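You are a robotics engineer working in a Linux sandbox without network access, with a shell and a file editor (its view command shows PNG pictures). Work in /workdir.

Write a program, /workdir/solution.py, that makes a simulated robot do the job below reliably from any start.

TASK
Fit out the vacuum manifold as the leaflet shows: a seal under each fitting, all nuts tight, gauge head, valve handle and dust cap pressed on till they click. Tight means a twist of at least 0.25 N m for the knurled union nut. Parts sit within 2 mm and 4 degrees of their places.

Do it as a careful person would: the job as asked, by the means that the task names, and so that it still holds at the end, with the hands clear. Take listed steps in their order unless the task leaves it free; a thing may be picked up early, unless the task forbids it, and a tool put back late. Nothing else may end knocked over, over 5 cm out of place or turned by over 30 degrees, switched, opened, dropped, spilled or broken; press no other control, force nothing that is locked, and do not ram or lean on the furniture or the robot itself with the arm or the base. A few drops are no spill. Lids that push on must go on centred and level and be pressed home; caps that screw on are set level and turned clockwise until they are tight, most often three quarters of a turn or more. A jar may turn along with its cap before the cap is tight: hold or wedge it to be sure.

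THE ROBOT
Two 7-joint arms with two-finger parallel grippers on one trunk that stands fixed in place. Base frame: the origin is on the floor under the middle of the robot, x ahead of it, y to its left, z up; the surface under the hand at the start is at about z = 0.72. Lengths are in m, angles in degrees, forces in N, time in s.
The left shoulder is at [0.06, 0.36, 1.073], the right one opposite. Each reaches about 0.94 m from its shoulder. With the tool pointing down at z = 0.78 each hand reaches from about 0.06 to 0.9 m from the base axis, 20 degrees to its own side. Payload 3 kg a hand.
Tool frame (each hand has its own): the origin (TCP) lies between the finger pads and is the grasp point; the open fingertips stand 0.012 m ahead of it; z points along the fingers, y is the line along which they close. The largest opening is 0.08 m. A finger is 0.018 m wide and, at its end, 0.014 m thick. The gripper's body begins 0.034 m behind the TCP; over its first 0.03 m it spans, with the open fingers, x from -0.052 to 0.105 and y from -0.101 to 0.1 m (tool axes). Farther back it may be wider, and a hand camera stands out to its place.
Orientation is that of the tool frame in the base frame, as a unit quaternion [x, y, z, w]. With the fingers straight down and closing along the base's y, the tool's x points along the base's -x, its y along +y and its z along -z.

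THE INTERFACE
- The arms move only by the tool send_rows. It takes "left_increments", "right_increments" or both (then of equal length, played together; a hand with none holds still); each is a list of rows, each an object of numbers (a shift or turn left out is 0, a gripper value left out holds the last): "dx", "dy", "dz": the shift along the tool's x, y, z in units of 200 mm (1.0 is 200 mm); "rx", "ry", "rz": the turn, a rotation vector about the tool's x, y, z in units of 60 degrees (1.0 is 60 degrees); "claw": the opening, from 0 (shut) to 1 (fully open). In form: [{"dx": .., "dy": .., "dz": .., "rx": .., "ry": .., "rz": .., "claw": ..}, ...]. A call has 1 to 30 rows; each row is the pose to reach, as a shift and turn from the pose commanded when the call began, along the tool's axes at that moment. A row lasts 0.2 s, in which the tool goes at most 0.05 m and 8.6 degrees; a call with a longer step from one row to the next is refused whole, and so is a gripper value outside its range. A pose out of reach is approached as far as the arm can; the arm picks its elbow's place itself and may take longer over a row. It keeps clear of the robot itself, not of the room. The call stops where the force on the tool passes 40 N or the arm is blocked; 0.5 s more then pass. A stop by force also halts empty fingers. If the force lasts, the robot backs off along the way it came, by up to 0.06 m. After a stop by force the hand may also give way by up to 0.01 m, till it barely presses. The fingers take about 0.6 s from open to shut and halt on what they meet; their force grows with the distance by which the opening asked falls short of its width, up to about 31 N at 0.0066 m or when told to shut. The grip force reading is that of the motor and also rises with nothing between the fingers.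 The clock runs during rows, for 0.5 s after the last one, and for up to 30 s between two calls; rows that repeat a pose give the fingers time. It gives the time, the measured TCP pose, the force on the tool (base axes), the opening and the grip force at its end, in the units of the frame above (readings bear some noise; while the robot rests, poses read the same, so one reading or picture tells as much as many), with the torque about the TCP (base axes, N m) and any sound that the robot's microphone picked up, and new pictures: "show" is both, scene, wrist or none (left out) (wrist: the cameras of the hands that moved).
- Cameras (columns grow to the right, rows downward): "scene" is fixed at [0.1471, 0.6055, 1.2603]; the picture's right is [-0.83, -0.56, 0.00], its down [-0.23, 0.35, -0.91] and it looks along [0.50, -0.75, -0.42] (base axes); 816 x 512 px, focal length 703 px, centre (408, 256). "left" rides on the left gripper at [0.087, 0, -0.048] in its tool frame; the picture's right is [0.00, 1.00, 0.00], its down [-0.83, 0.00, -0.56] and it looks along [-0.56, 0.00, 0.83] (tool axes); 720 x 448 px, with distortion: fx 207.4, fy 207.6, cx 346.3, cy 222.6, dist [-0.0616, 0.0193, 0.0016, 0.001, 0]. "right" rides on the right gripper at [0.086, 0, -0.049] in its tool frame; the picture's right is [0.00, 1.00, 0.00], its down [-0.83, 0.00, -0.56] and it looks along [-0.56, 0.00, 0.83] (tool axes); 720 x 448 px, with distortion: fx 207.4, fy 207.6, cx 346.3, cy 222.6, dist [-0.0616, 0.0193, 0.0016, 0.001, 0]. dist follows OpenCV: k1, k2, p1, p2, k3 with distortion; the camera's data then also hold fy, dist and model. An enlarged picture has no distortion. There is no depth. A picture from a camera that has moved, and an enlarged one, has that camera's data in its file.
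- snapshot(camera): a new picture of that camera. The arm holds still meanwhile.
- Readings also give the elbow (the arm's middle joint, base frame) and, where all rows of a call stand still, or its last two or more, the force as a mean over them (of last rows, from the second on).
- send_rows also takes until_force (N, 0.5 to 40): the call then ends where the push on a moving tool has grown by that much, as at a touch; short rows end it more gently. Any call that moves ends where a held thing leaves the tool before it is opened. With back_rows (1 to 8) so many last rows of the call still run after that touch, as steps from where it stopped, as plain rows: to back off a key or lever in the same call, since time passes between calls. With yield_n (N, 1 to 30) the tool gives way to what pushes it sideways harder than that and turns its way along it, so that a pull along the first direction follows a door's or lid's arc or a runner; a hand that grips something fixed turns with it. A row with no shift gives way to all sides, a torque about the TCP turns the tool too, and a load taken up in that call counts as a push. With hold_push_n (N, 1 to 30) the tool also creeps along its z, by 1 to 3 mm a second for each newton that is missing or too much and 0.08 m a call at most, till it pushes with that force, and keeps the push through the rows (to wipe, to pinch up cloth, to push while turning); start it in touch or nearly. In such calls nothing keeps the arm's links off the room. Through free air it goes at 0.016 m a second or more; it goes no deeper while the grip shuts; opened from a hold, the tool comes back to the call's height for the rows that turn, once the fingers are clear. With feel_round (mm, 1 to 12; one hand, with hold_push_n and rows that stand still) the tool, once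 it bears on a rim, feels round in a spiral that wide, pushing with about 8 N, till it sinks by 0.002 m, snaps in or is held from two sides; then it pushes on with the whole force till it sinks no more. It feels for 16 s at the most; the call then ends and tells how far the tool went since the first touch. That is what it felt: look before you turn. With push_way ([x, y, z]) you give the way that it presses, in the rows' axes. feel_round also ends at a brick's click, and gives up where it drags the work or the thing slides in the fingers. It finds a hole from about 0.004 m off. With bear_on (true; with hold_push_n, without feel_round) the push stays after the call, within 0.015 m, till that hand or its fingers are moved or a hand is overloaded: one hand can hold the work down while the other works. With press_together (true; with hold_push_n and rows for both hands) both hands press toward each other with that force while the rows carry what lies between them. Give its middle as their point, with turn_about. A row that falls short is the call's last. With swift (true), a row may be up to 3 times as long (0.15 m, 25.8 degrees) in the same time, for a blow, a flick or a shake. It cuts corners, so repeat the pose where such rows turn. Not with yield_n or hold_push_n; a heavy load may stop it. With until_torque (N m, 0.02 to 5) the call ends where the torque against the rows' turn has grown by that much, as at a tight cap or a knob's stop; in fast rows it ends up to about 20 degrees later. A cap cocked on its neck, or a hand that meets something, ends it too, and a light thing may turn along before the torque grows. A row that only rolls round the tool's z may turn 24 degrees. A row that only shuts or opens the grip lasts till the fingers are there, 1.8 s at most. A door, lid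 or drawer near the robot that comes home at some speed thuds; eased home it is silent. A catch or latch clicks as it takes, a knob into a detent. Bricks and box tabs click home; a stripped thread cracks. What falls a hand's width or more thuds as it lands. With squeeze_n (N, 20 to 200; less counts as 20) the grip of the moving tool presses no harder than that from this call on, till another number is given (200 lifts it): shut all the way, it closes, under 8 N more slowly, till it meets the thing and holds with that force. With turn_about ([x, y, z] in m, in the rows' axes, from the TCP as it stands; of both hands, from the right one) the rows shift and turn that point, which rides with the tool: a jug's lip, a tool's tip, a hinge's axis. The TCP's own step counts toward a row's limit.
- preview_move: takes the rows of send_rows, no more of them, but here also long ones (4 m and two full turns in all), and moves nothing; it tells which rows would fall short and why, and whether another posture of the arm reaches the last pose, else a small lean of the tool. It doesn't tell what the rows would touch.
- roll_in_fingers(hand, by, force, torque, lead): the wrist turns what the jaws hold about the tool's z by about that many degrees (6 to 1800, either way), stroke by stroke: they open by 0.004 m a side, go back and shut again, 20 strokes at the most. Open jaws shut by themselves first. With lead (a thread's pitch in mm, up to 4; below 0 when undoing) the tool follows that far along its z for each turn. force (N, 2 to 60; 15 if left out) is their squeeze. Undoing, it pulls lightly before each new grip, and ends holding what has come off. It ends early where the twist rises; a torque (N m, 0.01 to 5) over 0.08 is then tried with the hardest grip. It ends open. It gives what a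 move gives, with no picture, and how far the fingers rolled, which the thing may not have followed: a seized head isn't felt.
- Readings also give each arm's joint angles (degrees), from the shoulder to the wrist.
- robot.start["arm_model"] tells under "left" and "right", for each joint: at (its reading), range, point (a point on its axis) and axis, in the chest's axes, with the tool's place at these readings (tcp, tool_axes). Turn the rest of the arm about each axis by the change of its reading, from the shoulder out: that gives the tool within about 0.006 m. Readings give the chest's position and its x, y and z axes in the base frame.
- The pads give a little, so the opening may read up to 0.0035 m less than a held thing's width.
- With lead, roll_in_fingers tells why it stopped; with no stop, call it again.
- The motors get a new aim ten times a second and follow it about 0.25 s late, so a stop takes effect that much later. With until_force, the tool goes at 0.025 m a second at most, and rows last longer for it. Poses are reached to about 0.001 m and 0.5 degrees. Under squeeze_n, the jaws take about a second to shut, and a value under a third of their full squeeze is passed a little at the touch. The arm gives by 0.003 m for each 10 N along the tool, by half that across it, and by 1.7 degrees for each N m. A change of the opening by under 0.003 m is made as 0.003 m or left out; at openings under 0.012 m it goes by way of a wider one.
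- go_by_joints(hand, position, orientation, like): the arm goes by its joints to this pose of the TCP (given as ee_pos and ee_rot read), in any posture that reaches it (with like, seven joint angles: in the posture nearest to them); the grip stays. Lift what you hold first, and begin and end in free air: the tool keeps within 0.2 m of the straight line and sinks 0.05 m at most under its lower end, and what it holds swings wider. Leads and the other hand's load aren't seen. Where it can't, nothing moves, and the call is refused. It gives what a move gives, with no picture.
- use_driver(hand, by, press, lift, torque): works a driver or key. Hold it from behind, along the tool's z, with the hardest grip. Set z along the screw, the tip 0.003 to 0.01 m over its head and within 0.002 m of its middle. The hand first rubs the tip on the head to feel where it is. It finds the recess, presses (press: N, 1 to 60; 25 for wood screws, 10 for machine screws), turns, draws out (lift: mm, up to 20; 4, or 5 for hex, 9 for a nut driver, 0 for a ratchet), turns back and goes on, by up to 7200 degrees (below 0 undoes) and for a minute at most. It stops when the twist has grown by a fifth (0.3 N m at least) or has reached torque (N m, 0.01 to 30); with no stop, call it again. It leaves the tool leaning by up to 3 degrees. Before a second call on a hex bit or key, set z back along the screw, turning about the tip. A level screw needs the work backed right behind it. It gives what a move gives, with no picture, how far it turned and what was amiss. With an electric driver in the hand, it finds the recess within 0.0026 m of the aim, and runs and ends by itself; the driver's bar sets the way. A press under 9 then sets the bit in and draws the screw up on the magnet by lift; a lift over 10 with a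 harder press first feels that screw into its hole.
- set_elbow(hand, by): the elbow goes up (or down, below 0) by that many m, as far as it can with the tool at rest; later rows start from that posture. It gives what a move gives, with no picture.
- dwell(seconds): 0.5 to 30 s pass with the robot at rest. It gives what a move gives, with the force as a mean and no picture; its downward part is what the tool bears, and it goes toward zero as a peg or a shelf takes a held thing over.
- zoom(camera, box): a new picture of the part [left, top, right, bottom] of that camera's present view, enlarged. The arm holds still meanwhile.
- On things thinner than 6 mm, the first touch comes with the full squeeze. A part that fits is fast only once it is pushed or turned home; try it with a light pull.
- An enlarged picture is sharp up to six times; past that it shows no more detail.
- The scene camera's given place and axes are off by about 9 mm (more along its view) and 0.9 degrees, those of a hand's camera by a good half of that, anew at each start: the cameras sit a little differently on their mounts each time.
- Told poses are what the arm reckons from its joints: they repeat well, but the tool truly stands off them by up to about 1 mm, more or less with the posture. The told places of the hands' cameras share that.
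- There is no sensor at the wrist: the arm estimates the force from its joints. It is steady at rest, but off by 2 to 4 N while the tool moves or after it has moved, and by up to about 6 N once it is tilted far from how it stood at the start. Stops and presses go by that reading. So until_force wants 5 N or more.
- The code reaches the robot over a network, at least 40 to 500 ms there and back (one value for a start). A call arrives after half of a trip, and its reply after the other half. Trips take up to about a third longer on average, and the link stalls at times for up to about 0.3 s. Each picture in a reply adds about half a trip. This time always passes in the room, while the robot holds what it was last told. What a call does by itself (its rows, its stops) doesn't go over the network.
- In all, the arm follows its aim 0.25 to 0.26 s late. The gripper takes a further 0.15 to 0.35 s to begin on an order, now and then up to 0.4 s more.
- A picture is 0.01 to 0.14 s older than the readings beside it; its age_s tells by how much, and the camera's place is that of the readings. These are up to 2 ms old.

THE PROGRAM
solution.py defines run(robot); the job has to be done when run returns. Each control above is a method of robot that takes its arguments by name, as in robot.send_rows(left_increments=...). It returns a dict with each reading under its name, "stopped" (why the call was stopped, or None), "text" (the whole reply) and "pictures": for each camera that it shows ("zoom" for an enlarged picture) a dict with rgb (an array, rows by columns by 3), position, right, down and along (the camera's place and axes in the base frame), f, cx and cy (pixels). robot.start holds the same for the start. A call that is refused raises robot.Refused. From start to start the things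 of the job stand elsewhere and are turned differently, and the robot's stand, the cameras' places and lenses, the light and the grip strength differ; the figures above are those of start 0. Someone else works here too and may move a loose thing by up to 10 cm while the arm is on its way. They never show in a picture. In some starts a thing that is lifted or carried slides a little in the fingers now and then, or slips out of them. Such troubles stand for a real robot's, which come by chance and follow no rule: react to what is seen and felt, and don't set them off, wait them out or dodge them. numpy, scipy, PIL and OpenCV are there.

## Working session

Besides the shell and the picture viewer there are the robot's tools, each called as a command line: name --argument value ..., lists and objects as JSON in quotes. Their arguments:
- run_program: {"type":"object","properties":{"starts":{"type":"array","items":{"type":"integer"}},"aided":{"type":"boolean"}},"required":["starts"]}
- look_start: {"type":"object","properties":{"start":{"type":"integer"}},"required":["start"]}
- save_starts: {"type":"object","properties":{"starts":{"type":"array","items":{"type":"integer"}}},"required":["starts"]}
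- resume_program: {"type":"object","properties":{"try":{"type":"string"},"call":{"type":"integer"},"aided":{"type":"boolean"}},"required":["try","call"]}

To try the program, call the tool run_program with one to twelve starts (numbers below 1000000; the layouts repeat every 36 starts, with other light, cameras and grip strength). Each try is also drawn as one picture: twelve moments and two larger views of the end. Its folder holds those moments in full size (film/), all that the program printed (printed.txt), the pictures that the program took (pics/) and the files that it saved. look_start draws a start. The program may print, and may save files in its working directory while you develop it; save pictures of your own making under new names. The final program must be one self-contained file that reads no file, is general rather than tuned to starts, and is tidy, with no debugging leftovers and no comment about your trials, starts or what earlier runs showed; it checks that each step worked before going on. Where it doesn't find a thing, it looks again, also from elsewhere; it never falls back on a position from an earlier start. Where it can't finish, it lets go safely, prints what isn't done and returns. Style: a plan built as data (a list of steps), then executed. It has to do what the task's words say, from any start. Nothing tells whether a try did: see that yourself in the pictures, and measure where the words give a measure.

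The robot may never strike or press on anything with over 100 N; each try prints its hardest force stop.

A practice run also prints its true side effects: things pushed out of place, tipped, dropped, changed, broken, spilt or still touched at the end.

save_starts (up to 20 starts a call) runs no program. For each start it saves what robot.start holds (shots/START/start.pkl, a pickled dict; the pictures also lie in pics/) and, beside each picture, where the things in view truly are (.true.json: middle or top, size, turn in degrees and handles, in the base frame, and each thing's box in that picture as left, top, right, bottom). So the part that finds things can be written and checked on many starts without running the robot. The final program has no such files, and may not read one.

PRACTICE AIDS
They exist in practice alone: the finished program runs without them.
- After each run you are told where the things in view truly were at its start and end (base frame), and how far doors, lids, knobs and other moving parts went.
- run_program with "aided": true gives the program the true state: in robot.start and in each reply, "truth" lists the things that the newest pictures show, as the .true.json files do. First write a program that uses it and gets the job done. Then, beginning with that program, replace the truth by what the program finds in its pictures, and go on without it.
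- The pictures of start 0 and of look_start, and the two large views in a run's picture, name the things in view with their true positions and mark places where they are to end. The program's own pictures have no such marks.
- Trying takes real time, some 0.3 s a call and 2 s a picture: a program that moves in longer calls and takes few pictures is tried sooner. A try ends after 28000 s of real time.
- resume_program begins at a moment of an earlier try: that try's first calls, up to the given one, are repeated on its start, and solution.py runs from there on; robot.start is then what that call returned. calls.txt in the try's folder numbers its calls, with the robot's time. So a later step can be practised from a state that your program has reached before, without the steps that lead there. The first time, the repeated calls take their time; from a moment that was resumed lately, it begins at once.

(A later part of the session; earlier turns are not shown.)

```bash
cd /workdir && cat src/d_bench.py
```

```text
# ---------------------------------------------------------------- the bench

PITCH = 78 * MM
PORT_TOP = TABLE + 76 * MM
PLATE = 6 * MM
SPOT = 48 * MM
STRANGE, LOW_STRANGE = 75 * MM, 20 * MM  # how high a thing is taken to be that is none of the job's: as a rule, and at need


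@dataclass(eq=False)
class Part:
    kind: Kind
    fit: Fit = None      # where it is; None while it is lost or in a hand
    fast: bool = False   # screwed tight or clicked home
    turned: float = 0.0  # degrees, since it was set on
    detours: int = 0     # how often it was put down on the table
    checked: Fit = None  # the last place of it that was checked for being shut off later


class Relief:
    """Heights over the bench, on a grid of millimetres."""

    ORIGIN = np.array([0.15, -0.95])
    SIZE = (1050, 1550)

    def __init__(self, heights=None, fits=()):
        self.heights = np.full(self.SIZE, TABLE, np.float32) if heights is None else heights.astype(np.float32)
        for fit in fits:
            points = fit.shape.surface(fit.base, fit.axis)
            np.maximum.at(self.heights, self.cells(points), points[:, 2].astype(np.float32))

    @classmethod
    def grid(cls, every=1):
        xs, ys = (cls.ORIGIN[k] + np.arange(0, cls.SIZE[k], every) * MM for k in (0, 1))
        return np.stack(np.broadcast_arrays(xs[:, None], ys, TABLE), axis=-1).astype(np.float32)

    def cells(self, points):
        return tuple(np.clip((points[..., k] - self.ORIGIN[k]) / MM + 0.5, 0, self.SIZE[k] - 1).astype(int) for k in (0, 1))

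    def at(self, points):
        return self.heights[self.cells(points)]

    def gap(self, points):
        """The least height of the points over the relief."""
        return float(np.min(points[:, 2] - self.at(points)))

    def widened(self, margin):
        size = 2 * round(margin / MM) + 1
        return Relief(cv2.dilate(self.heights, cv2.getStructuringElement(cv2.MORPH_ELLIPSE, (size, size))))

    def screen(self, points, eye):
        ray = unit(eye - points)
        steps = points[:, None] + ray[:, None] * np.linspace(4 * MM, 0.15, 60)[:, None]
        return np.any((self.at(steps) > steps[..., 2] + 2 * MM) & (steps[..., 2] < eye[2]), axis=1)


class Bench:
    """What stands where: the manifold, the leaflets, other people's things, and the parts of the job."""

    def __init__(self, ports, views):
        self.ports = ports
        self.along = unit(ports[0] - ports[-1])
        self.front = np.cross(UP, self.along)
        self.stacks = [[Part(PORT, Fit(PORT.shape, port, UP), True)] for port in ports]
        self.parts = [Part(kind) for kind in STOCK]
        self.fixed = self.manifold()
        self.mistaken = []  # fits that a closer look did not bear out
        self.note_top(views)
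        self.note_leaflets(views)
        self.note_lines(views)

    def manifold(self):
        offset = Relief.grid() - self.ports.mean(axis=0).astype(np.float32)
        along, front = np.abs(offset @ self.along) / MM, offset @ self.front / MM

        def tube(radius, length):
            return (33 + np.sqrt(np.maximum(radius ** 2 - front ** 2, 0))) * (np.abs(front) <= radius) * (along <= length)

        plate = PLATE / MM * (along <= 161) * (front <= 52) * (front >= -39)
        bolts = 11 * (np.abs(along - 150) <= 6) * ((np.abs(front - 42) <= 6) | (np.abs(front + 29) <= 6))
        saddles = 33 * (np.abs(along - 78) <= 10) * (np.abs(front) <= 28)
        return TABLE + np.max([plate, bolts, saddles, tube(20, 155), tube(24, 156) * (along >= 147)], axis=0) * MM

    def relief(self, without=(), strange=STRANGE, more=()):
        """The bench with the parts on it. Strange things are taken to be so high."""
        parts = [stack[0] for stack in self.stacks] + self.parts
        fits = [part.fit for part in parts if part.fit and part not in without]
        return Relief(np.maximum(self.fixed, TABLE + self.strange * strange), [*fits, *more])

    def on_plate(self, fit):
        """A fit on the table, raised and tipped as it would rest if it lies on the manifold's base plate."""
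        floor = Relief(np.minimum(self.fixed, TABLE + PLATE))
        if floor.gap(fit.shape.surface(fit.base, fit.axis)) > -MM:
            return fit
        tipped = [fit.turned(spin(turn) @ fit.axis) for turn in lattice((AHEAD, 15, 3), (LEFT, 15, 3))]
        rests = [replace(one, base=one.base - floor.gap(one.shape.surface(one.base, one.axis)) * UP) for one in tipped]
        return min(rests, key=lambda rest: rest.centre[2] + 0.02 * MM * angle_between(rest.axis, fit.axis))

    def missing(self):
        return [part for part in self.parts if not part.fit]

    def loose(self):
        return [part for part in self.parts if part.fit and not any(part in stack for stack in self.stacks)]

    def doubt(self, part, text):
        """Forget where a part was taken to be, and give the trouble that has it looked for."""
        self.mistaken.append(part.fit)
        part.fit = None
        return Lost(text, self.mistaken[-1].centre)

    def fitted(self, kind, port):
        return next((part for part in self.stacks[port] if part.kind is kind), None)

    def wants(self, kind, port):
        """Whether a part of this kind is the next to go on a port."""
        return not self.fitted(kind, port) and kind in PILES[port][:len(self.stacks[port])]

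    def seat(self, kind, port, fast=False):
        return Fit(kind.shape, self.ports[port] + (kind.seat - fast * kind.sinks) * MM * UP, UP)

    def pile(self, port):
        """A port with all that is on it, as one shape."""
        shape = PORT.shape
        for part in self.stacks[port][1:]:
            shape = shape.under(part.kind.shape, part.fit.base[2] - PORT_TOP)
        return Fit(shape, self.ports[port], UP)

    def note_top(self, views):
        """The table's top is the convex hull of the manifold and of the big patches that have the table's colour."""
        def plain(view):
            red, green, blue = (view.logs(2.5) - view.camera.table).transpose(2, 0, 1)
            return np.hypot(red - green, blue - green) < 0.045

        patches = opened((vote(views, Relief.grid(5), plain) > 0.5) | (self.fixed[::5, ::5] > TABLE + MM), 9, 9)
        beyond = cv2.fillConvexPoly(np.ones(Relief.SIZE, np.uint8), 5 * cv2.convexHull(cv2.findNonZero(patches)), 0)
        self.beyond = cv2.dilate(beyond, np.ones((15, 15), np.uint8)) > 0

    def note_leaflets(self, views):
        """A big white patch is a leaflet: a board that leans back from its near edge."""
        def white(view):
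            return closed((view.logs(1.0) - view.camera.table).min(axis=2) > 0.3, 7, 7)

        grid = Relief.grid(3)
        mask = opened((vote(views, grid, white) > 0.3) & ((grid - self.ports[0]) @ self.front < -0.05), 3, 3)
        count, labels, stats, _ = cv2.connectedComponentsWithStats(mask)
        for label in range(1, count):
            if stats[label, cv2.CC_STAT_AREA] * (3 * MM) ** 2 > 0.005:
                columns = np.flatnonzero((labels == label).any(axis=0))
                self.add_board(grid[(labels[:, columns] == label).argmax(axis=0), columns].astype(float))

    def add_board(self, edge):
        """Stand a board on the longest straight stretch of a patch's near edge."""
        backs = np.array([spin(turn * UP) @ -self.front for turn in np.arange(-20, 20, 0.5)])
        depths = backs @ edge.T
        in_line = np.abs(depths[:, :, None] - depths[:, None]) < 3 * MM
        turn, k = np.unravel_index(in_line.sum(axis=2).argmax(), depths.shape)
        offset, run = Relief.grid() - edge[k].astype(np.float32), np.cross(UP, backs[turn])
        along, back, reach = offset @ run, offset @ backs[turn] + 5 * MM, (edge[in_line[turn, k]] - edge[k]) @ run
        inside = (along > reach.min() - 4 * MM) & (along < reach.max() + 4 * MM) & (back > 0) & (back < 0.2)
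        self.fixed = np.maximum(self.fixed, TABLE + inside * np.minimum(2.1 * back + 3 * MM, 0.27))

    def note_lines(self, views):
        """Find the yellow lines between workplaces. Till more is known, all that is well beyond one is strange."""
        def yellow(view):
            red, _, blue = (view.logs(1.0) - view.camera.table).transpose(2, 0, 1)
            return red - blue > 0.25

        grid = Relief.grid(2)
        self.paint = opened(closed(vote(views, grid, yellow) > 0.3, 31, 1), 101, 1)
        lines, side = grid[0, self.paint.any(axis=0), 1], Relief.grid()[..., 1]
        self.strange = ((side > lines.min(initial=np.inf, where=lines > self.ports[0][1]) + 0.06)
                        | (side < lines.max(initial=-np.inf, where=lines < self.ports[-1][1]) - 0.06))

    def note_strangers(self, views):
        """Mark what has crisp edges, is no painted line, and is none of the known things or their shadows; and what is unseen."""
        def crisp(view):
            edges = closed(np.linalg.norm(view.grain, axis=2) > 0.7, 13, 13)
            _, labels, stats, _ = cv2.connectedComponentsWithStats(1 - edges, connectivity=4)
            return (labels == 0) | (stats[labels, cv2.CC_STAT_AREA] * view.pixel(view.on_level(view.size / 2, TABLE)) ** 2 < 0.008)

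        grid, relief = Relief.grid(2), self.relief(strange=0).widened(14 * MM)
        odd = vote(views, grid, crisp)
        mask = (odd > 0.6) & (relief.heights[::2, ::2] < TABLE + MM) & (cv2.dilate(self.paint, np.ones((7, 7), np.uint8)) == 0)
        for view in views:
            mask[mask] = ~(view.shows(grid[mask]) & relief.screen(grid[mask], view.eye))
        _, labels, stats, _ = cv2.connectedComponentsWithStats(opened(mask, 6, 6))
        mask = (labels > 0) & (stats[labels, cv2.CC_STAT_AREA] * (2 * MM) ** 2 > (25 * MM) ** 2)
        self.strange = (mask | (odd < 0)).repeat(2, axis=0).repeat(2, axis=1)


def opened(mask, *size):
    return cv2.morphologyEx(mask.astype(np.uint8), cv2.MORPH_OPEN, np.ones(size, np.uint8))


def closed(mask, *size):
    return cv2.morphologyEx(mask.astype(np.uint8), cv2.MORPH_CLOSE, np.ones(size, np.uint8))


def vote(views, points, marks):
    """For each point, the share of the views of it that mark its pixel; below zero where none shows it."""
    marked, seen = np.zeros((2, *points.shape[:-1]))
    for view in views:
        shown = view.shows(points)
        marked += cv2.remap(marks(view).astype(np.uint8), view.project(points).astype(np.float32), None, cv2.INTER_NEAREST) * shown
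        seen += shown
    return np.where(seen > 0, marked / np.maximum(seen, 1), -1)


def busy_spots(views, z, takes):
    """The middles of the squares on a level in which there are edges, each with the views that show it from nearest."""
    spots = {}
    for view in views:
        points = view.on_level(view.edges, z + 8 * MM)
        squares, which = np.unique(np.floor(points[:, :2] / SPOT).astype(int), axis=0, return_inverse=True)
        for square, count in zip(squares, np.bincount(which.ravel(), view.weights * (view.weights > 0.5))):
            middle = np.append((square + 0.5) * SPOT, z)
            if count * view.pixel(middle) > 12 * MM and view.shows(middle):
                whole = view.shows(middle, SPOT / view.pixel(middle))
                spots.setdefault(tuple(square), []).append((apart(view.eye, middle) - whole, middle, view))
    return [(middle, view) for shown in spots.values() for _, middle, view in sorted(shown, key=lambda s: s[0])[:takes]]


def scan(spots, shape, axes, keep, taken=None):
    """The best distinct free places for a shape that rests on the spots' level with one of the axes: pairs of fit and view."""
    found = []
    for (middle, view), axis in itertools.product(spots, axes):
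        step = max(2.6 * view.pixel(middle), 2 * MM)
        shifts = lattice((AHEAD, SPOT / 2 + MM, step), (LEFT, SPOT / 2 + MM, step))
        if taken:
            shifts = shifts[taken.at(middle + shifts) < middle[2] + 8 * MM]
        base = middle + UP * (shape.lift(axis) + shape.lowest) - shape.middle * axis * [1, 1, 0]
        blur = round(step / view.pixel(middle) / 1.3 * 2) / 2
        if len(shifts):
            found.append((best(view.sweep(Fit(variant, base, axis), shifts, blur) for variant in shape.variants(3)), view))
    chosen = []
    for fit, view in sorted(found, key=lambda pair: -pair[0].score * pair[0].share):
        if len(chosen) < keep and not any(apart(fit.centre, other.centre) < 6 * MM and fit.axis @ other.axis > 0.95 for other, _ in chosen):
            chosen.append((fit, view))
    return chosen


def find_ports(views):
    """The tops of the four ports, from the gauge's end, which is on the left of one who reads the labels."""
    fits = [settle([view], fit, level(3 * MM)) for fit, view in scan(busy_spots(views, PORT_TOP, 1), PORT.shape, [UP], 20)]
    rows = []
    for first, last in itertools.permutations(fits, 2):
        if first.base[1] > last.base[1] and abs(apart(first.base, last.base) - 3 * PITCH) < 0.015:
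            row = np.linspace(first.base, last.base, 4)
            scores = [max((fit.score for fit in fits if apart(fit.base, port) < 8 * MM), default=0) for port in row]
            rows.append((sum(scores), row))
    score, row = max(rows, key=lambda pair: pair[0], default=(0, None))
    return row if score > 0.9 else None


def calibrate(views, ports):
    """Find how the views' camera sits on its hand from where it shows the ports. Gives the ports' true places too."""
    def row(x):
        heading = np.degrees(np.arctan2(*(ports[0] - ports[-1])[1::-1])) + x[8]
        return ports.mean(axis=0) + [*x[6:8], 0] + np.outer([1.5, 0.5, -0.5, -1.5], PITCH * bearing(heading))

    def errors(x):
        misses = [x[:6] / [6 * MM, 6 * MM, 6 * MM, 0.5, 0.5, 0.5] / 2]
        for view, port, pixel, size in sightings:
            view.remount(x[:6])
            misses.append((view.project(row(x)[port]) - pixel) * size / (0.2 * MM))
        return np.concatenate(misses)

    x = np.append(views[0].camera.mount, np.zeros(3))
    for reach, depth in ((22 * MM, 12 * MM), (4 * MM, 2 * MM)):
        sightings = []
        for view, (port, top) in itertools.product(views, enumerate(row(x))):
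            view.remount(x[:6])
            if view.shows(top, 12 * MM / view.pixel(top)):
                fit = locate(view, Fit(PORT.shape, top, UP), facing(view, top, reach, depth))
                if fit.score > 0.3:
                    sightings.append((view, port, view.project(fit.base), view.pixel(top)))
        if len({view for view, *_ in sightings}) < 3:
            raise Trouble("too few pictures show the ports")
        x = least_squares(errors, x, loss="soft_l1", x_scale=[MM, MM, MM, 1, 1, 1, MM, MM, 1]).x
    if np.median(np.abs(errors(x))) > 3:
        raise Trouble("the pictures of the ports do not agree")
    views[0].camera.mount = x[:6]
    return row(x)


def identify(bench, views, upright=False, plainly=False, among_strangers=False):
    """Give each of the missing parts the best free place at which the pictures show a thing of its kind."""
    if not bench.missing():
        return
    screens, known = [bench.relief(strange=0).screen], bench.relief(strange=0 if among_strangers else STRANGE).widened(3 * MM)
    known.heights[known.heights < TABLE + PLATE + MM] = TABLE
    known.heights[bench.beyond] = TABLE + 2 * PLATE

    def unexplained(view):
        rays = [view.on_level(view.edges, TABLE + height * MM) for height in range(0, 140, 6)]
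        return view.only(~np.any([known.at(ray) > ray[:, 2] + MM for ray in rays], axis=0))

    whole = {unexplained(view): view for view in views}
    spots, sightings = busy_spots(whole, TABLE, 2), []
    for kind in dict.fromkeys(part.kind for part in bench.missing()):
        found = scan(spots, kind.shape, [UP] if upright else kind.resting_axes(), 80, known)
        found.sort(key=lambda pair: -pair[0].score * pair[0].share * (0.3 + kind.likeness(pair[1].tint(pair[0]))))
        for fit, bare in found[:10 + 2 * STOCK.count(kind)]:
            view, turns = whole[bare], [] if abs(fit.axis[2]) > 0.9 else [8 * UP]
            fit = locate(view, bench.on_plate(fit), level(4 * MM), turns, screens)
            if fit.score > 0.2 and fit.share > 0.3:
                even = min(1.0, view.evenness(fit, screens) / 0.7)
                fit = settle([other for other in views if other.shows(fit.centre)], fit, level(2 * MM), turns, screens, (2.0, 1.5, 1.5))
                doubts = sum(fit.shape.sections is wrong.shape.sections and apart(fit.centre, wrong.centre) < 5 * MM
                             and fit.axis @ wrong.axis > 0.9 for wrong in bench.mistaken) + 0.6 * (fit.axis[2] < -0.9)
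                sightings.append((fit.score * even * kind.likeness(view.tint(fit, screens)) * 0.7 ** doubts, kind, fit))
    for score, kind, fit in sorted(sightings, key=lambda s: -s[0]):
        waiting = [part for part in bench.missing() if part.kind is kind]
        free = all(apart(fit.centre, other.fit.centre) > 0.7 * (fit.shape.radius + other.fit.shape.radius) for other in bench.loose())
        if waiting and free and score > (0.15 + kind.sure if plainly else 0.22):
            waiting[0].fit = fit
            if among_strangers:
                bench.strange &= Relief(fits=[fit]).widened(20 * MM).heights < TABLE + MM
```

```bash
cd /workdir && cat src/e_arm.py src/f_choice.py
```

```text
# ---------------------------------------------------------------- the arms

# Boxes round the hand in its own frame, in mm: x from and to, y from and to, z from and to.
PALM = [(-21, 21, -103, 103, -44, -34), (-27, 27, -103, 103, -75, -44)]
BODY = [(-32, 32, -103, 103, -105, -75), (-53, -25, -22, 22, -84, -44), (90, 103, -16, 16, -56, -49), (77, 110, -16, 16, -83, -56),
        (55, 80, -8, 8, -90, -66), (30, 55, -8, 8, -100, -78), (-43, 43, -43, 43, -250, -107), (-40, 40, -88, -43, -146, -110),
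        (-12, 12, 43, 100, -126, -115)]
WRIST = lattice((AHEAD, 0.048, 0.012), (LEFT, 0.108, 0.012)) - 0.052 * UP
FLANGE_BACK, WRIST_ASIDE, STRETCH = 0.207, 0.088, 0.7194
HOME_JOINTS = [-22, -40, 0, 158, 0, 62, -22]
FULL_OPENING = 0.08
HEADROOM = 15 * MM
FINEST_PIXEL = 0.22 * MM


def fingers(opening):
    half = opening / MM / 2
    return [(-9, 9, half, half + 14.5, -6, 12), (-9, 9, -half - 14.5, -half, -6, 12),
            (-10.5, 10.5, half, half + 27, -34, -6), (-10.5, 10.5, -half - 27, -half, -34, -6)]


@functools.lru_cache(maxsize=64)
def hull(opening):
    """Points on those faces of the hand that can look down."""
    faces = []
    for boxes, step in ((fingers(opening), 3), (PALM + BODY, 7)):
        for box in boxes:
            xs, ys, zs = (np.linspace(low, high, int((high - low) / step) + 2) for low, high in zip(box[::2], box[1::2]))
            faces += [np.stack(np.meshgrid(*face), axis=-1).reshape(-1, 3) for face in ((xs, ys, zs[-1:]), (xs[[0, -1]], ys, zs))]
    return np.vstack(faces) * MM


@dataclass
class Pose:
    """A pose of the tool with a level closing line. With no yaw the camera looks ahead; a lean brings the camera down."""
    point: np.ndarray
    yaw: float = 0.0
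    lean: float = 0.0

    def axes(self):
        ahead, cos, sin = bearing(self.yaw), np.cos(np.radians(self.lean)), np.sin(np.radians(self.lean))
        return np.column_stack([-cos * ahead - sin * UP, [-ahead[1], ahead[0], 0], sin * ahead - cos * UP])

    def shifted(self, shift):
        return Pose(self.point + shift, self.yaw, self.lean)

    def raised(self, height):
        return self.shifted(height * UP)

    def line_to(self, goal, step, turn):
        """The poses after this one on the way to the goal, at most a step and a turn apart."""
        count = max(np.linalg.norm(goal.point - self.point) / step, np.hypot(goal.yaw - self.yaw, goal.lean - self.lean) / turn)
        return [Pose(self.point + t * (goal.point - self.point), self.yaw + t * (goal.yaw - self.yaw),
                     self.lean + t * (goal.lean - self.lean)) for t in np.linspace(0, 1, int(count) + 2)[1:]]


class Arm:
    """One arm with its gripper and camera. It keeps the pose that it aims at, its readings, and what it holds."""

    def __init__(self, robot, side):
        self.robot, self.side, self.sign = robot, side, 1 if side == "left" else -1
        self.shoulder = np.array(robot.start["chest position"]) + [0.06, 0.36 * self.sign, 0]
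        self.home = Pose(np.array([0.36, 0.48 * self.sign, TABLE + 0.33]))
        self.camera, self.lens = Camera(), robot.start["pictures"][side]
        self.load = self.held = None  # the part in the fingers, and its fit in the tool's frame
        self.shut = self.bumped = self.clicked = False
        self.pose = Pose(np.zeros(3))
        self.note(robot.start)
        self.take_stand()
        self.eye = (np.array(self.lens["position"]) - self.point) @ self.axes
        self.eye_axes = self.axes.T @ np.column_stack([self.lens[k] for k in ("right", "down", "along")])

    def note(self, reply):
        self.point = np.array(reply[f"{self.side}_ee_pos"])
        self.axes = Rotation.from_quat(reply[f"{self.side}_ee_rot"]).as_matrix()
        self.force, self.torque = np.array(reply[f"{self.side}_force"]), np.array(reply[f"{self.side}_torque"])
        self.opening, self.joints = reply[f"{self.side}_opening"], reply[f"{self.side}_joint angles"]

    def take_stand(self):
        """Reckon the next rows from where the tool is read to be."""
        yaw = np.degrees(np.arctan2(-self.axes[0, 1], self.axes[1, 1]))
        lean = np.degrees(np.arctan2(-self.axes[2, 0], -self.axes[2, 2]))
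        self.pose = Pose(self.point, self.pose.yaw + (yaw - self.pose.yaw + 180) % 360 - 180, lean)
        self.origin = self.point, self.axes

    # What the arm can do

    def wrist(self, pose):
        along = pose.axes[:, 2]
        flange = pose.point - FLANGE_BACK * along
        inward = self.shoulder - flange
        return flange + WRIST_ASIDE * unit(inward - (inward @ along) * along)

    def slack(self, pose):
        """How far the arm is from full stretch."""
        return STRETCH - float(np.linalg.norm(self.wrist(pose) - self.shoulder))

    def heading(self, point):
        return float(np.degrees(np.arctan2(*(point - self.shoulder)[1::-1])))

    def twist(self, pose):
        """How far the last joint is from the middle of its range."""
        return abs(pose.yaw - self.heading(self.wrist(pose)) + 45 * self.sign)

    @property
    def wound(self):
        """Whether the shoulder has turned the wrong way round, or is about to."""
        return abs(self.joints[2]) > 50 and self.joints[1] < 15

    def within_reach(self, pose, slack):
        return pose.shifted(min(0.0, self.slack(pose) - slack) * bearing(self.heading(pose.point)))

    def points(self, pose, opening):
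        """Points on the underside of hand and wrist."""
        wrist = self.wrist(pose)
        return np.vstack([pose.point + hull(round(opening, 3)) @ pose.axes.T, wrist + WRIST @ spin(self.heading(wrist) * UP).T])

    def reaches(self, *poses):
        """Whether the robot itself finds a way through the poses."""
        way = []
        for start, goal in zip((self.pose, *poses), poses):
            way += [self.within_reach(pose, 0.03) for pose in start.line_to(goal, 0.2, 60)[:-1]] + [goal]
        rows = self.rows(way)
        return "every row is in reach" in self.robot.preview_move(**{f"{self.side}_increments": rows})["text"]

    # Moving

    def rows(self, poses, opening=None):
        point, axes = self.origin
        rows, last = [], np.zeros(3)
        for pose in poses:
            turn = Rotation.from_matrix(axes.T @ pose.axes).as_rotvec(degrees=True)
            last = min((turn, turn - 360 * unit(turn + 1e-12)), key=lambda way: np.linalg.norm(way - last))
            row = dict(zip(("dx", "dy", "dz", "rx", "ry", "rz"), map(float, [*(pose.point - point) @ axes / 0.2, *last / 60])))
            rows.append(row if opening is None else {**row, "claw": min(1.0, opening / FULL_OPENING)})
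        return rows

    def send(self, poses, opening=None, **options):
        """Play the poses as rows. Tells whether they ran to their end."""
        for first in range(0, len(poses), 30):
            chunk = poses[first:first + 30]
            reply = self.robot.send_rows(**{f"{self.side}_increments": self.rows(chunk, opening)}, **options)
            self.note(reply)
            self.clicked |= "snap" in str(reply.get("heard"))
            if reply["stopped"]:
                self.pose = min(chunk, key=lambda pose: np.linalg.norm(pose.point - self.point) + np.linalg.norm(pose.axes - self.axes))
                self.take_stand()
            else:
                self.pose, self.origin = chunk[-1], (chunk[-1].point, chunk[-1].axes)
            if self.load and (self.opening < 0.4 * self.load.kind.width * MM or "left the tool" in str(reply["stopped"])):
                part, self.load = self.load, None
                raise Lost(f"the {part.kind.name} slipped out of the {self.side} hand", self.point)
            if reply["stopped"]:
                return False
        return True

    def follow(self, poses, opening=None):
        """Go through free air, and come to rest."""
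        step, rows = 0.03 if self.load else 0.045, [self.pose]
        for pose in (*poses, poses[-1]):
            rows += rows[-1].line_to(pose, step, 8)
        self.bumped = not self.send(rows[1:], opening)
        if self.bumped:
            raise Trouble(f"the {self.side} arm was stopped on its way")
        if np.linalg.norm(self.point - self.pose.point) > 8 * MM:
            self.take_stand()

    def aim(self, pose, within=0.5 * MM):
        """Go a short way and make up for what the arm falls short."""
        for _ in range(3):
            if np.linalg.norm(self.point - pose.point) < within and np.linalg.norm(self.axes - pose.axes) < 0.012:
                return
            self.take_stand()
            self.follow([pose])
        if np.linalg.norm(self.point - pose.point) > 3 * MM:
            raise Trouble(f"the {self.side} arm does not get to its place")

    def feel(self, pose, force, step=5 * MM):
        """Go slowly toward a pose. Tells whether the tool touched something."""
        return not self.send(self.pose.line_to(pose, step, 2), until_force=force)

    def travel(self, goal, relief, opening=None):
        """Go up, across and down to the goal, no higher than the relief calls for."""
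        widths = {self.opening, self.opening if opening is None else opening}
        poses = [self.within_reach(pose, 3 * MM) for pose in (self.pose, *self.pose.line_to(goal, 0.01, 2.6))]
        lifts = []
        for pose in poses:
            points = np.vstack([self.points(pose, width) for width in widths])
            if self.load:
                fit = self.held.carried(pose.point, pose.axes)
                points = np.vstack([points, fit.shape.surface(fit.base, fit.axis)[::7]])
            lifts.append(max(0.0, HEADROOM - relief.gap(points)))
        lifts = maximum_filter1d(lifts, 9)
        poses = [pose.raised(lift) for pose, lift in zip(poses, lifts)]
        if lifts[0] > 0:
            self.follow([poses[0]])
        if abs(self.joints[2]) > 30 and self.joints[1] >= 15:
            self.raise_elbow()
        self.follow([*poses[3:-1:3], poses[-1], poses[-1], goal, goal], opening)

    def raise_elbow(self):
        with contextlib.suppress(self.robot.Refused):
            self.note(self.robot.set_elbow(hand=self.side, by=0.3))
            self.take_stand()

    def go_home(self, relief):
        """Go out of the other arm's way, and take up the posture with the elbow on top."""
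        self.travel(self.home, relief)
        if abs(self.joints[2]) > 12 and self.point[2] > self.home.point[2] - 0.05:
            with contextlib.suppress(self.robot.Refused):
                self.note(self.robot.go_by_joints(hand=self.side, position=self.home.point.tolist(), like=HOME_JOINTS,
                                                  orientation=Rotation.from_matrix(self.home.axes).as_quat().tolist()))
                self.pose = self.home
                self.take_stand()

    def grip(self):
        self.shut = True
        self.send([self.pose], 0.0)

    def release(self, opening):
        self.load, self.shut = None, False
        if not self.send([self.pose], opening):
            self.send([self.pose], opening)

    def come_free(self):
        """Let go of what is not being carried, and rise from what the hand has run into."""
        self.take_stand()
        if self.shut and not self.load:
            self.release(self.opening + 10 * MM)
        if self.bumped:
            self.follow([self.within_reach(self.pose.raised(0.06), 3 * MM)])

    # Looking

    def screen(self):
        """Tells which points the fingers and the palm hide, as they stand now."""
        boxes = np.array(fingers(self.opening) + PALM) * MM
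        lows, highs, point, axes = boxes[:, None, ::2] - MM, boxes[:, None, 1::2] + MM, self.point, self.axes

        def hides(points, eye):
            start, run = (eye - point) @ axes, (points - eye) @ axes + 1e-12
            ends = (lows - start) / run, (highs - start) / run
            return np.any(np.minimum(*ends).max(axis=2) < np.minimum(np.maximum(*ends).min(axis=2), 1), axis=0)
        return hides

    def look(self, point, span):
        """An enlarged picture round a point that shows about so much from top to bottom."""
        local = ((point - self.point) @ self.axes - self.eye) @ self.eye_axes
        flat = local[:2] / max(local[2], 0.02)
        middle = flat * (1 + self.lens["dist"][0] * min(flat @ flat, 2)) * self.lens["f"] + [self.lens["cx"], self.lens["cy"]]
        size = np.array(self.lens["rgb"].shape[1::-1])
        half = size / 2 * np.clip(self.lens["f"] * span / np.linalg.norm(local) / size[1], 1 / 6, 0.6)
        middle = np.clip(middle, half, size - half)
        reply = self.robot.zoom(camera=self.side, box=[int(round(edge)) for edge in (*(middle - half), *(middle + half))])
        picture = reply["pictures"]["zoom"]
        return View(picture, self.camera, [self.screen()], min(1.0, np.linalg.norm(local) / picture["f"] / FINEST_PIXEL))


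@dataclass
class Wrench:
    """A hand that stands open round a nut, with the run of poses through which it can turn it."""
    arm: Arm
    run: list
    opening: float

    @property
    def pace(self):
        return 1 if self.run[0].lean else 3

    def take_hold(self):
        back = [pose for pose in self.run if pose.yaw > self.arm.pose.yaw - 3][::-self.pace]
        self.arm.follow(back[:1])
        self.arm.send(back[1:])
        self.arm.follow(self.run[:1])
        self.arm.grip()

    def let_go(self, twist):
        """Open the fingers. Gives how much of the twist was the nut's."""
        self.arm.release(self.opening)
        return twist - self.arm.torque[2]

    def stroke(self):
        """Turn through the run. Tells whether the nut felt firm, and how far the hand turned."""
        self.take_hold()
        stopped = not self.arm.send(self.run[::self.pace], until_torque=0.6)
        return self.let_go(self.arm.torque[2]) > TIGHT or stopped, self.run[0].yaw - self.arm.pose.yaw

    def strain(self):
        """Turn on in small steps. Gives the most twist that the nut took."""
        self.take_hold()
        twists = []
        for pose in self.run[0].line_to(self.run[3], 1, 3.1):
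            self.arm.follow([pose])
            twists.append(self.arm.torque[2])
            if twists[-1] - min(twists[0], 0) > 2 * TIGHT:
                break
        return self.let_go(max(twists))


# ---------------------------------------------------------------- choosing poses

YAWS = np.arange(-240.0, 241, 10)
LEANS = (0, 5, 10, -10, 20, -20, 28, -28, 36, -36, -44)
PAD_SPOTS = [np.array([x, 0, z]) * MM for z in (3, 6, 9) for x in (0, 3, -3, 6, -6)]
DETOUR_COST = 1.5


@dataclass
class Choice:
    cost: float
    arm: Arm
    pose: Pose
    opening: float
    held: Fit = None
    rest: Fit = None     # how the part comes to rest, if it is put down on the table
    short: float = 0.0   # how far over its seat the part is let go
    square: bool = True  # whether the fingers close square to the part's axis


def cheapest(choices):
    return min(filter(None, choices), key=lambda choice: choice.cost, default=None)


def upright_lean(held):
    """The lean of the tool at which a held part stands upright."""
    return float(np.degrees(np.arctan2(-held.axis[0], -held.axis[2])))


def centred(held):
    """A held part as it sits between the fingers, whatever was measured along their closing line."""
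    return Fit(held.shape, held.base - held.centre[1] * LEFT, held.axis).turned(unit(held.axis * [1, 0, 1]))


class Room:
    """The room for a hand at some things of its own: it may come close to those, and keeps a margin from the others."""

    GRADES = ((1.5 * MM, 3 * MM, 1.5), (4 * MM, 5 * MM, 0.4), (9 * MM, 5 * MM, 0.0))  # margin, play of each finger, cost

    def __init__(self, others, own=(), whim=0.0):
        close = cv2.morphologyEx(Relief(fits=own).widened(MM).heights, cv2.MORPH_CLOSE, np.ones((9, 9), np.uint8))
        wide = [(others.widened(margin).heights, margin) for margin, _, _ in self.GRADES]
        self.reliefs = [Relief(np.maximum(close, heights + (heights > TABLE + MM) * margin / 2)) for heights, margin in wide]
        self.whim, self.dice = whim, np.random.default_rng(round(1000 * whim))

    def strain(self, arm, pose):
        """What a pose costs for being awkward."""
        slack, twist = arm.slack(pose), arm.twist(pose)
        if slack < 2 * MM or twist > 150:
            return np.inf
        return (abs(pose.lean) / 25 + abs(pose.yaw) / 600 + 0.4 * (twist / 150) ** 4 + 0.6 * max(0.0, 1 - slack / 0.02)
                + 10 * max(0.0, slack - 0.38) + self.whim * self.dice.random())

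    def grade(self, arm, pose, width):
        """What a pose costs for being cramped, and the opening that there is room for."""
        found = np.inf, None
        for relief, (_, play, cost) in zip(self.reliefs, self.GRADES):
            if relief.gap(arm.points(pose, width + 2 * play)) < 1.5 * MM:
                break
            found = cost, width + 2 * play
        return found

    def pose_for(self, arm, held, centre, lean, width, yaws=YAWS, track=()):
        """The best pose with this lean that has a held part's centre at a point, and that can go on along a track of shifts."""
        poses = [Pose(centre - Pose(centre, yaw, lean).axes @ held.centre, yaw, lean) for yaw in yaws]
        found = None
        for strain, pose in sorted(((self.strain(arm, pose), pose) for pose in poses), key=lambda pair: pair[0]):
            if strain >= (found.cost if found else np.inf):
                break
            cost, opening = self.grade(arm, pose, width)
            for shift in track:
                if cost < np.inf:
                    cost = max(cost, self.grade(arm, pose.shifted(shift), width)[0], self.strain(arm, pose.shifted(shift)) - strain)
            if cost < np.inf:
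                found = cheapest([found, Choice(strain + cost, arm, pose, opening, held)])
        return found

    def seating(self, arm, kind, held, seat, spare=2 * MM, **options):
        """The best pose that has a held part on its seat, or from which it slides there, but for a last bit to spare."""
        lean = upright_lean(held)
        for short in sorted({0, kind.slides * MM}):
            found = abs(lean) < 37 and self.pose_for(arm, held, seat.centre + (short + spare) * UP, lean, kind.width * MM, **options)
            if found:
                return replace(found, cost=found.cost + 0.6 * bool(short), pose=found.pose.raised(-spare), short=short)
        return None

    @functools.lru_cache(maxsize=8)
    def low_yaws(self, arm, spot, lean):
        """The yaws at which a hand with this lean has room low over a spot of the table."""
        poses = [Pose(spot + 25 * MM * UP, yaw, lean) for yaw in YAWS]
        return [pose.yaw for pose in poses if self.strain(arm, pose) < np.inf and self.grade(arm, pose, 0.04)[0] < 1]

    def setting_down(self, arm, kind, held, spot, may_lie):
        """The best pose that stands a held part on a spot of the table or, if the wrist cannot, lays it ready to be stood up."""
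        choices = []
        for tilt in (0, kind.lying, -kind.lying) if may_lie else (0,):
            wanted = (upright_lean(held) + tilt + 180) % 360 - 180
            yaws = tilt and self.low_yaws(arm, tuple(spot), 36 if Pose(spot, 0, wanted).axes[0] @ held.axis < 0 else -44) or YAWS
            for lean in np.unique(np.clip(wanted, (-44, -52, -60), (30, 35, 40))):
                axis = Pose(spot, 0, lean).axes @ held.axis
                centre = spot + (kind.shape.lift(axis) + kind.shape.middle * axis[2] + 2 * MM) * UP
                found = abs(lean - wanted) < 20 and self.pose_for(arm, held, centre, lean, kind.width * MM, yaws)
                if found:
                    axis = unit(Pose(spot, found.pose.yaw, wanted).axes @ held.axis) if tilt else UP
                    rest = Fit(kind.shape, spot + kind.shape.lift(axis) * UP - kind.shape.middle * axis * [1, 1, 0], axis)
                    cost = found.cost + DETOUR_COST * (1 + 5 * bool(tilt)) + abs(lean - wanted) / 10
                    choices.append(replace(found, cost=cost, pose=found.pose.raised(-2 * MM), rest=rest))
        return cheapest(choices)


def grips(part):
    """The ways to hold a part, the plainest first: a cost, the part in the tool's frame, the lean and the yaws that give it."""
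    axis, groups = np.sign(part.fit.axis[2]) * UP, [YAWS]
    if part.fit.leans:
        axis = part.fit.axis
        heading = np.degrees(np.arctan2(axis[1], axis[0]))
        groups = [heading + np.array([-360, 0, 360]), heading + np.array([-180, 180])]
    found = []
    for yaws, lean, (rank, hold), spot in itertools.product(groups, LEANS, enumerate(part.kind.holds), PAD_SPOTS):
        along = axis @ Pose(spot, yaws[0], lean).axes
        cost = 0.1 * rank + 12 * (spot[0] / 0.03) ** 2 + 25 * (spot[2] - 3 * MM)
        found.append((cost, Fit(part.kind.shape, spot - hold * MM * along, along), lean, yaws))
    return sorted(found, key=lambda grip: grip[0] + abs(grip[2]) / 25)


def carries(arms, part, room, endings):
    """Ways to take a part and get rid of it again, the best first. Each ending gives a choice for an arm and a grip, or None."""
    found = []
    for cost, held, lean, yaws in grips(part):
        if len(found) > 4 and cost + abs(lean) / 25 > found[0][0]:
            break
        for arm in arms:
            take = room.pose_for(arm, held, part.fit.centre, lean, part.kind.width * MM, yaws)
            give = take and cheapest(ending(arm, held) for ending in endings)
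            if give:
                found.append((cost + take.cost + give.cost, take, give))
                found.sort(key=lambda way: way[0])
    return found


def clutches(arms, part, room):
    """Poses that have the fingers round a fallen part whichever way it lies in them, the best first."""
    found = []
    for arm, lean, spot, width in itertools.product(arms if part.fit.leans else (), LEANS, PAD_SPOTS[::5], (0.04, 0.055, 0.07)):
        held = Fit(part.kind.shape, spot - part.kind.shape.middle * UP, UP)
        take = room.pose_for(arm, held, part.fit.centre, lean, width)
        if take:
            found.append(replace(take, cost=take.cost + 8 * DETOUR_COST + 30 * width + 25 * spot[2], square=False))
    return sorted(found, key=lambda take: take.cost)


def sweeps(arms, room, nut, top):
    """The runs of poses in which a hand can turn a nut clockwise with its palm over the fitting's top, the best first."""
    found = []
    for arm, lean in itertools.product(arms, LEANS[:8]):
        slant = np.radians(abs(lean))
        tips = max(nut.base[2] + 14 * MM, top + (6 * np.tan(slant) - 46 / np.cos(slant)) * MM)
        middle = np.array([*nut.base[:2], tips])
        poses = [Pose(middle - 12 * MM * Pose(middle, yaw, lean).axes[:, 2], yaw, lean) for yaw in np.arange(240.0, -241, -6)]
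        free = [arm.slack(pose) > 4 * MM and arm.twist(pose) < 135 and room.grade(arm, pose, NUT.width * MM)[0] < 1 for pose in poses]
        for usable, group in itertools.groupby(zip(free, poses), key=lambda pair: pair[0]):
            run = [pose for _, pose in group]
            if usable and len(run) > 6:
                found.append((abs(lean) / 10 + 40 / len(run) + room.whim * room.dice.random(), arm, run))
    return [(arm, run) for _, arm, run in sorted(found, key=lambda way: way[0])]


def tracks(arms, relief, seal):
    """Free straight tracks along the table that end where a hand can well take the seal, the shortest first."""
    room, floor, found = Room(relief), relief.widened(19 * MM), []
    plain = [(held, lean) for cost, held, lean, _ in grips(seal) if held.centre[2] > 8 * MM and abs(lean) <= 20]
    for way in bearing(np.arange(0, 360, 7.5)):
        track = np.arange(1, 41)[:, None] * 0.01 * way
        heights = floor.at(seal.fit.base + track)
        free = (heights < TABLE + 7 * MM) & (heights <= np.minimum.accumulate(np.append(floor.at(seal.fit.base), heights))[1:])
        for count in range(3, int(np.cumprod(free).sum()) + 1, 3):
            end = seal.fit.centre + track[count - 1]
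            takes = (room.pose_for(arm, held, end, lean, SEAL.width * MM, YAWS[::2]) for held, lean in plain for arm in arms)
            if heights[count - 1] < TABLE + MM and any(take and take.cost < 1.5 for take in takes):
                found.append(track[:count])
                break
    return sorted(found, key=len)
```

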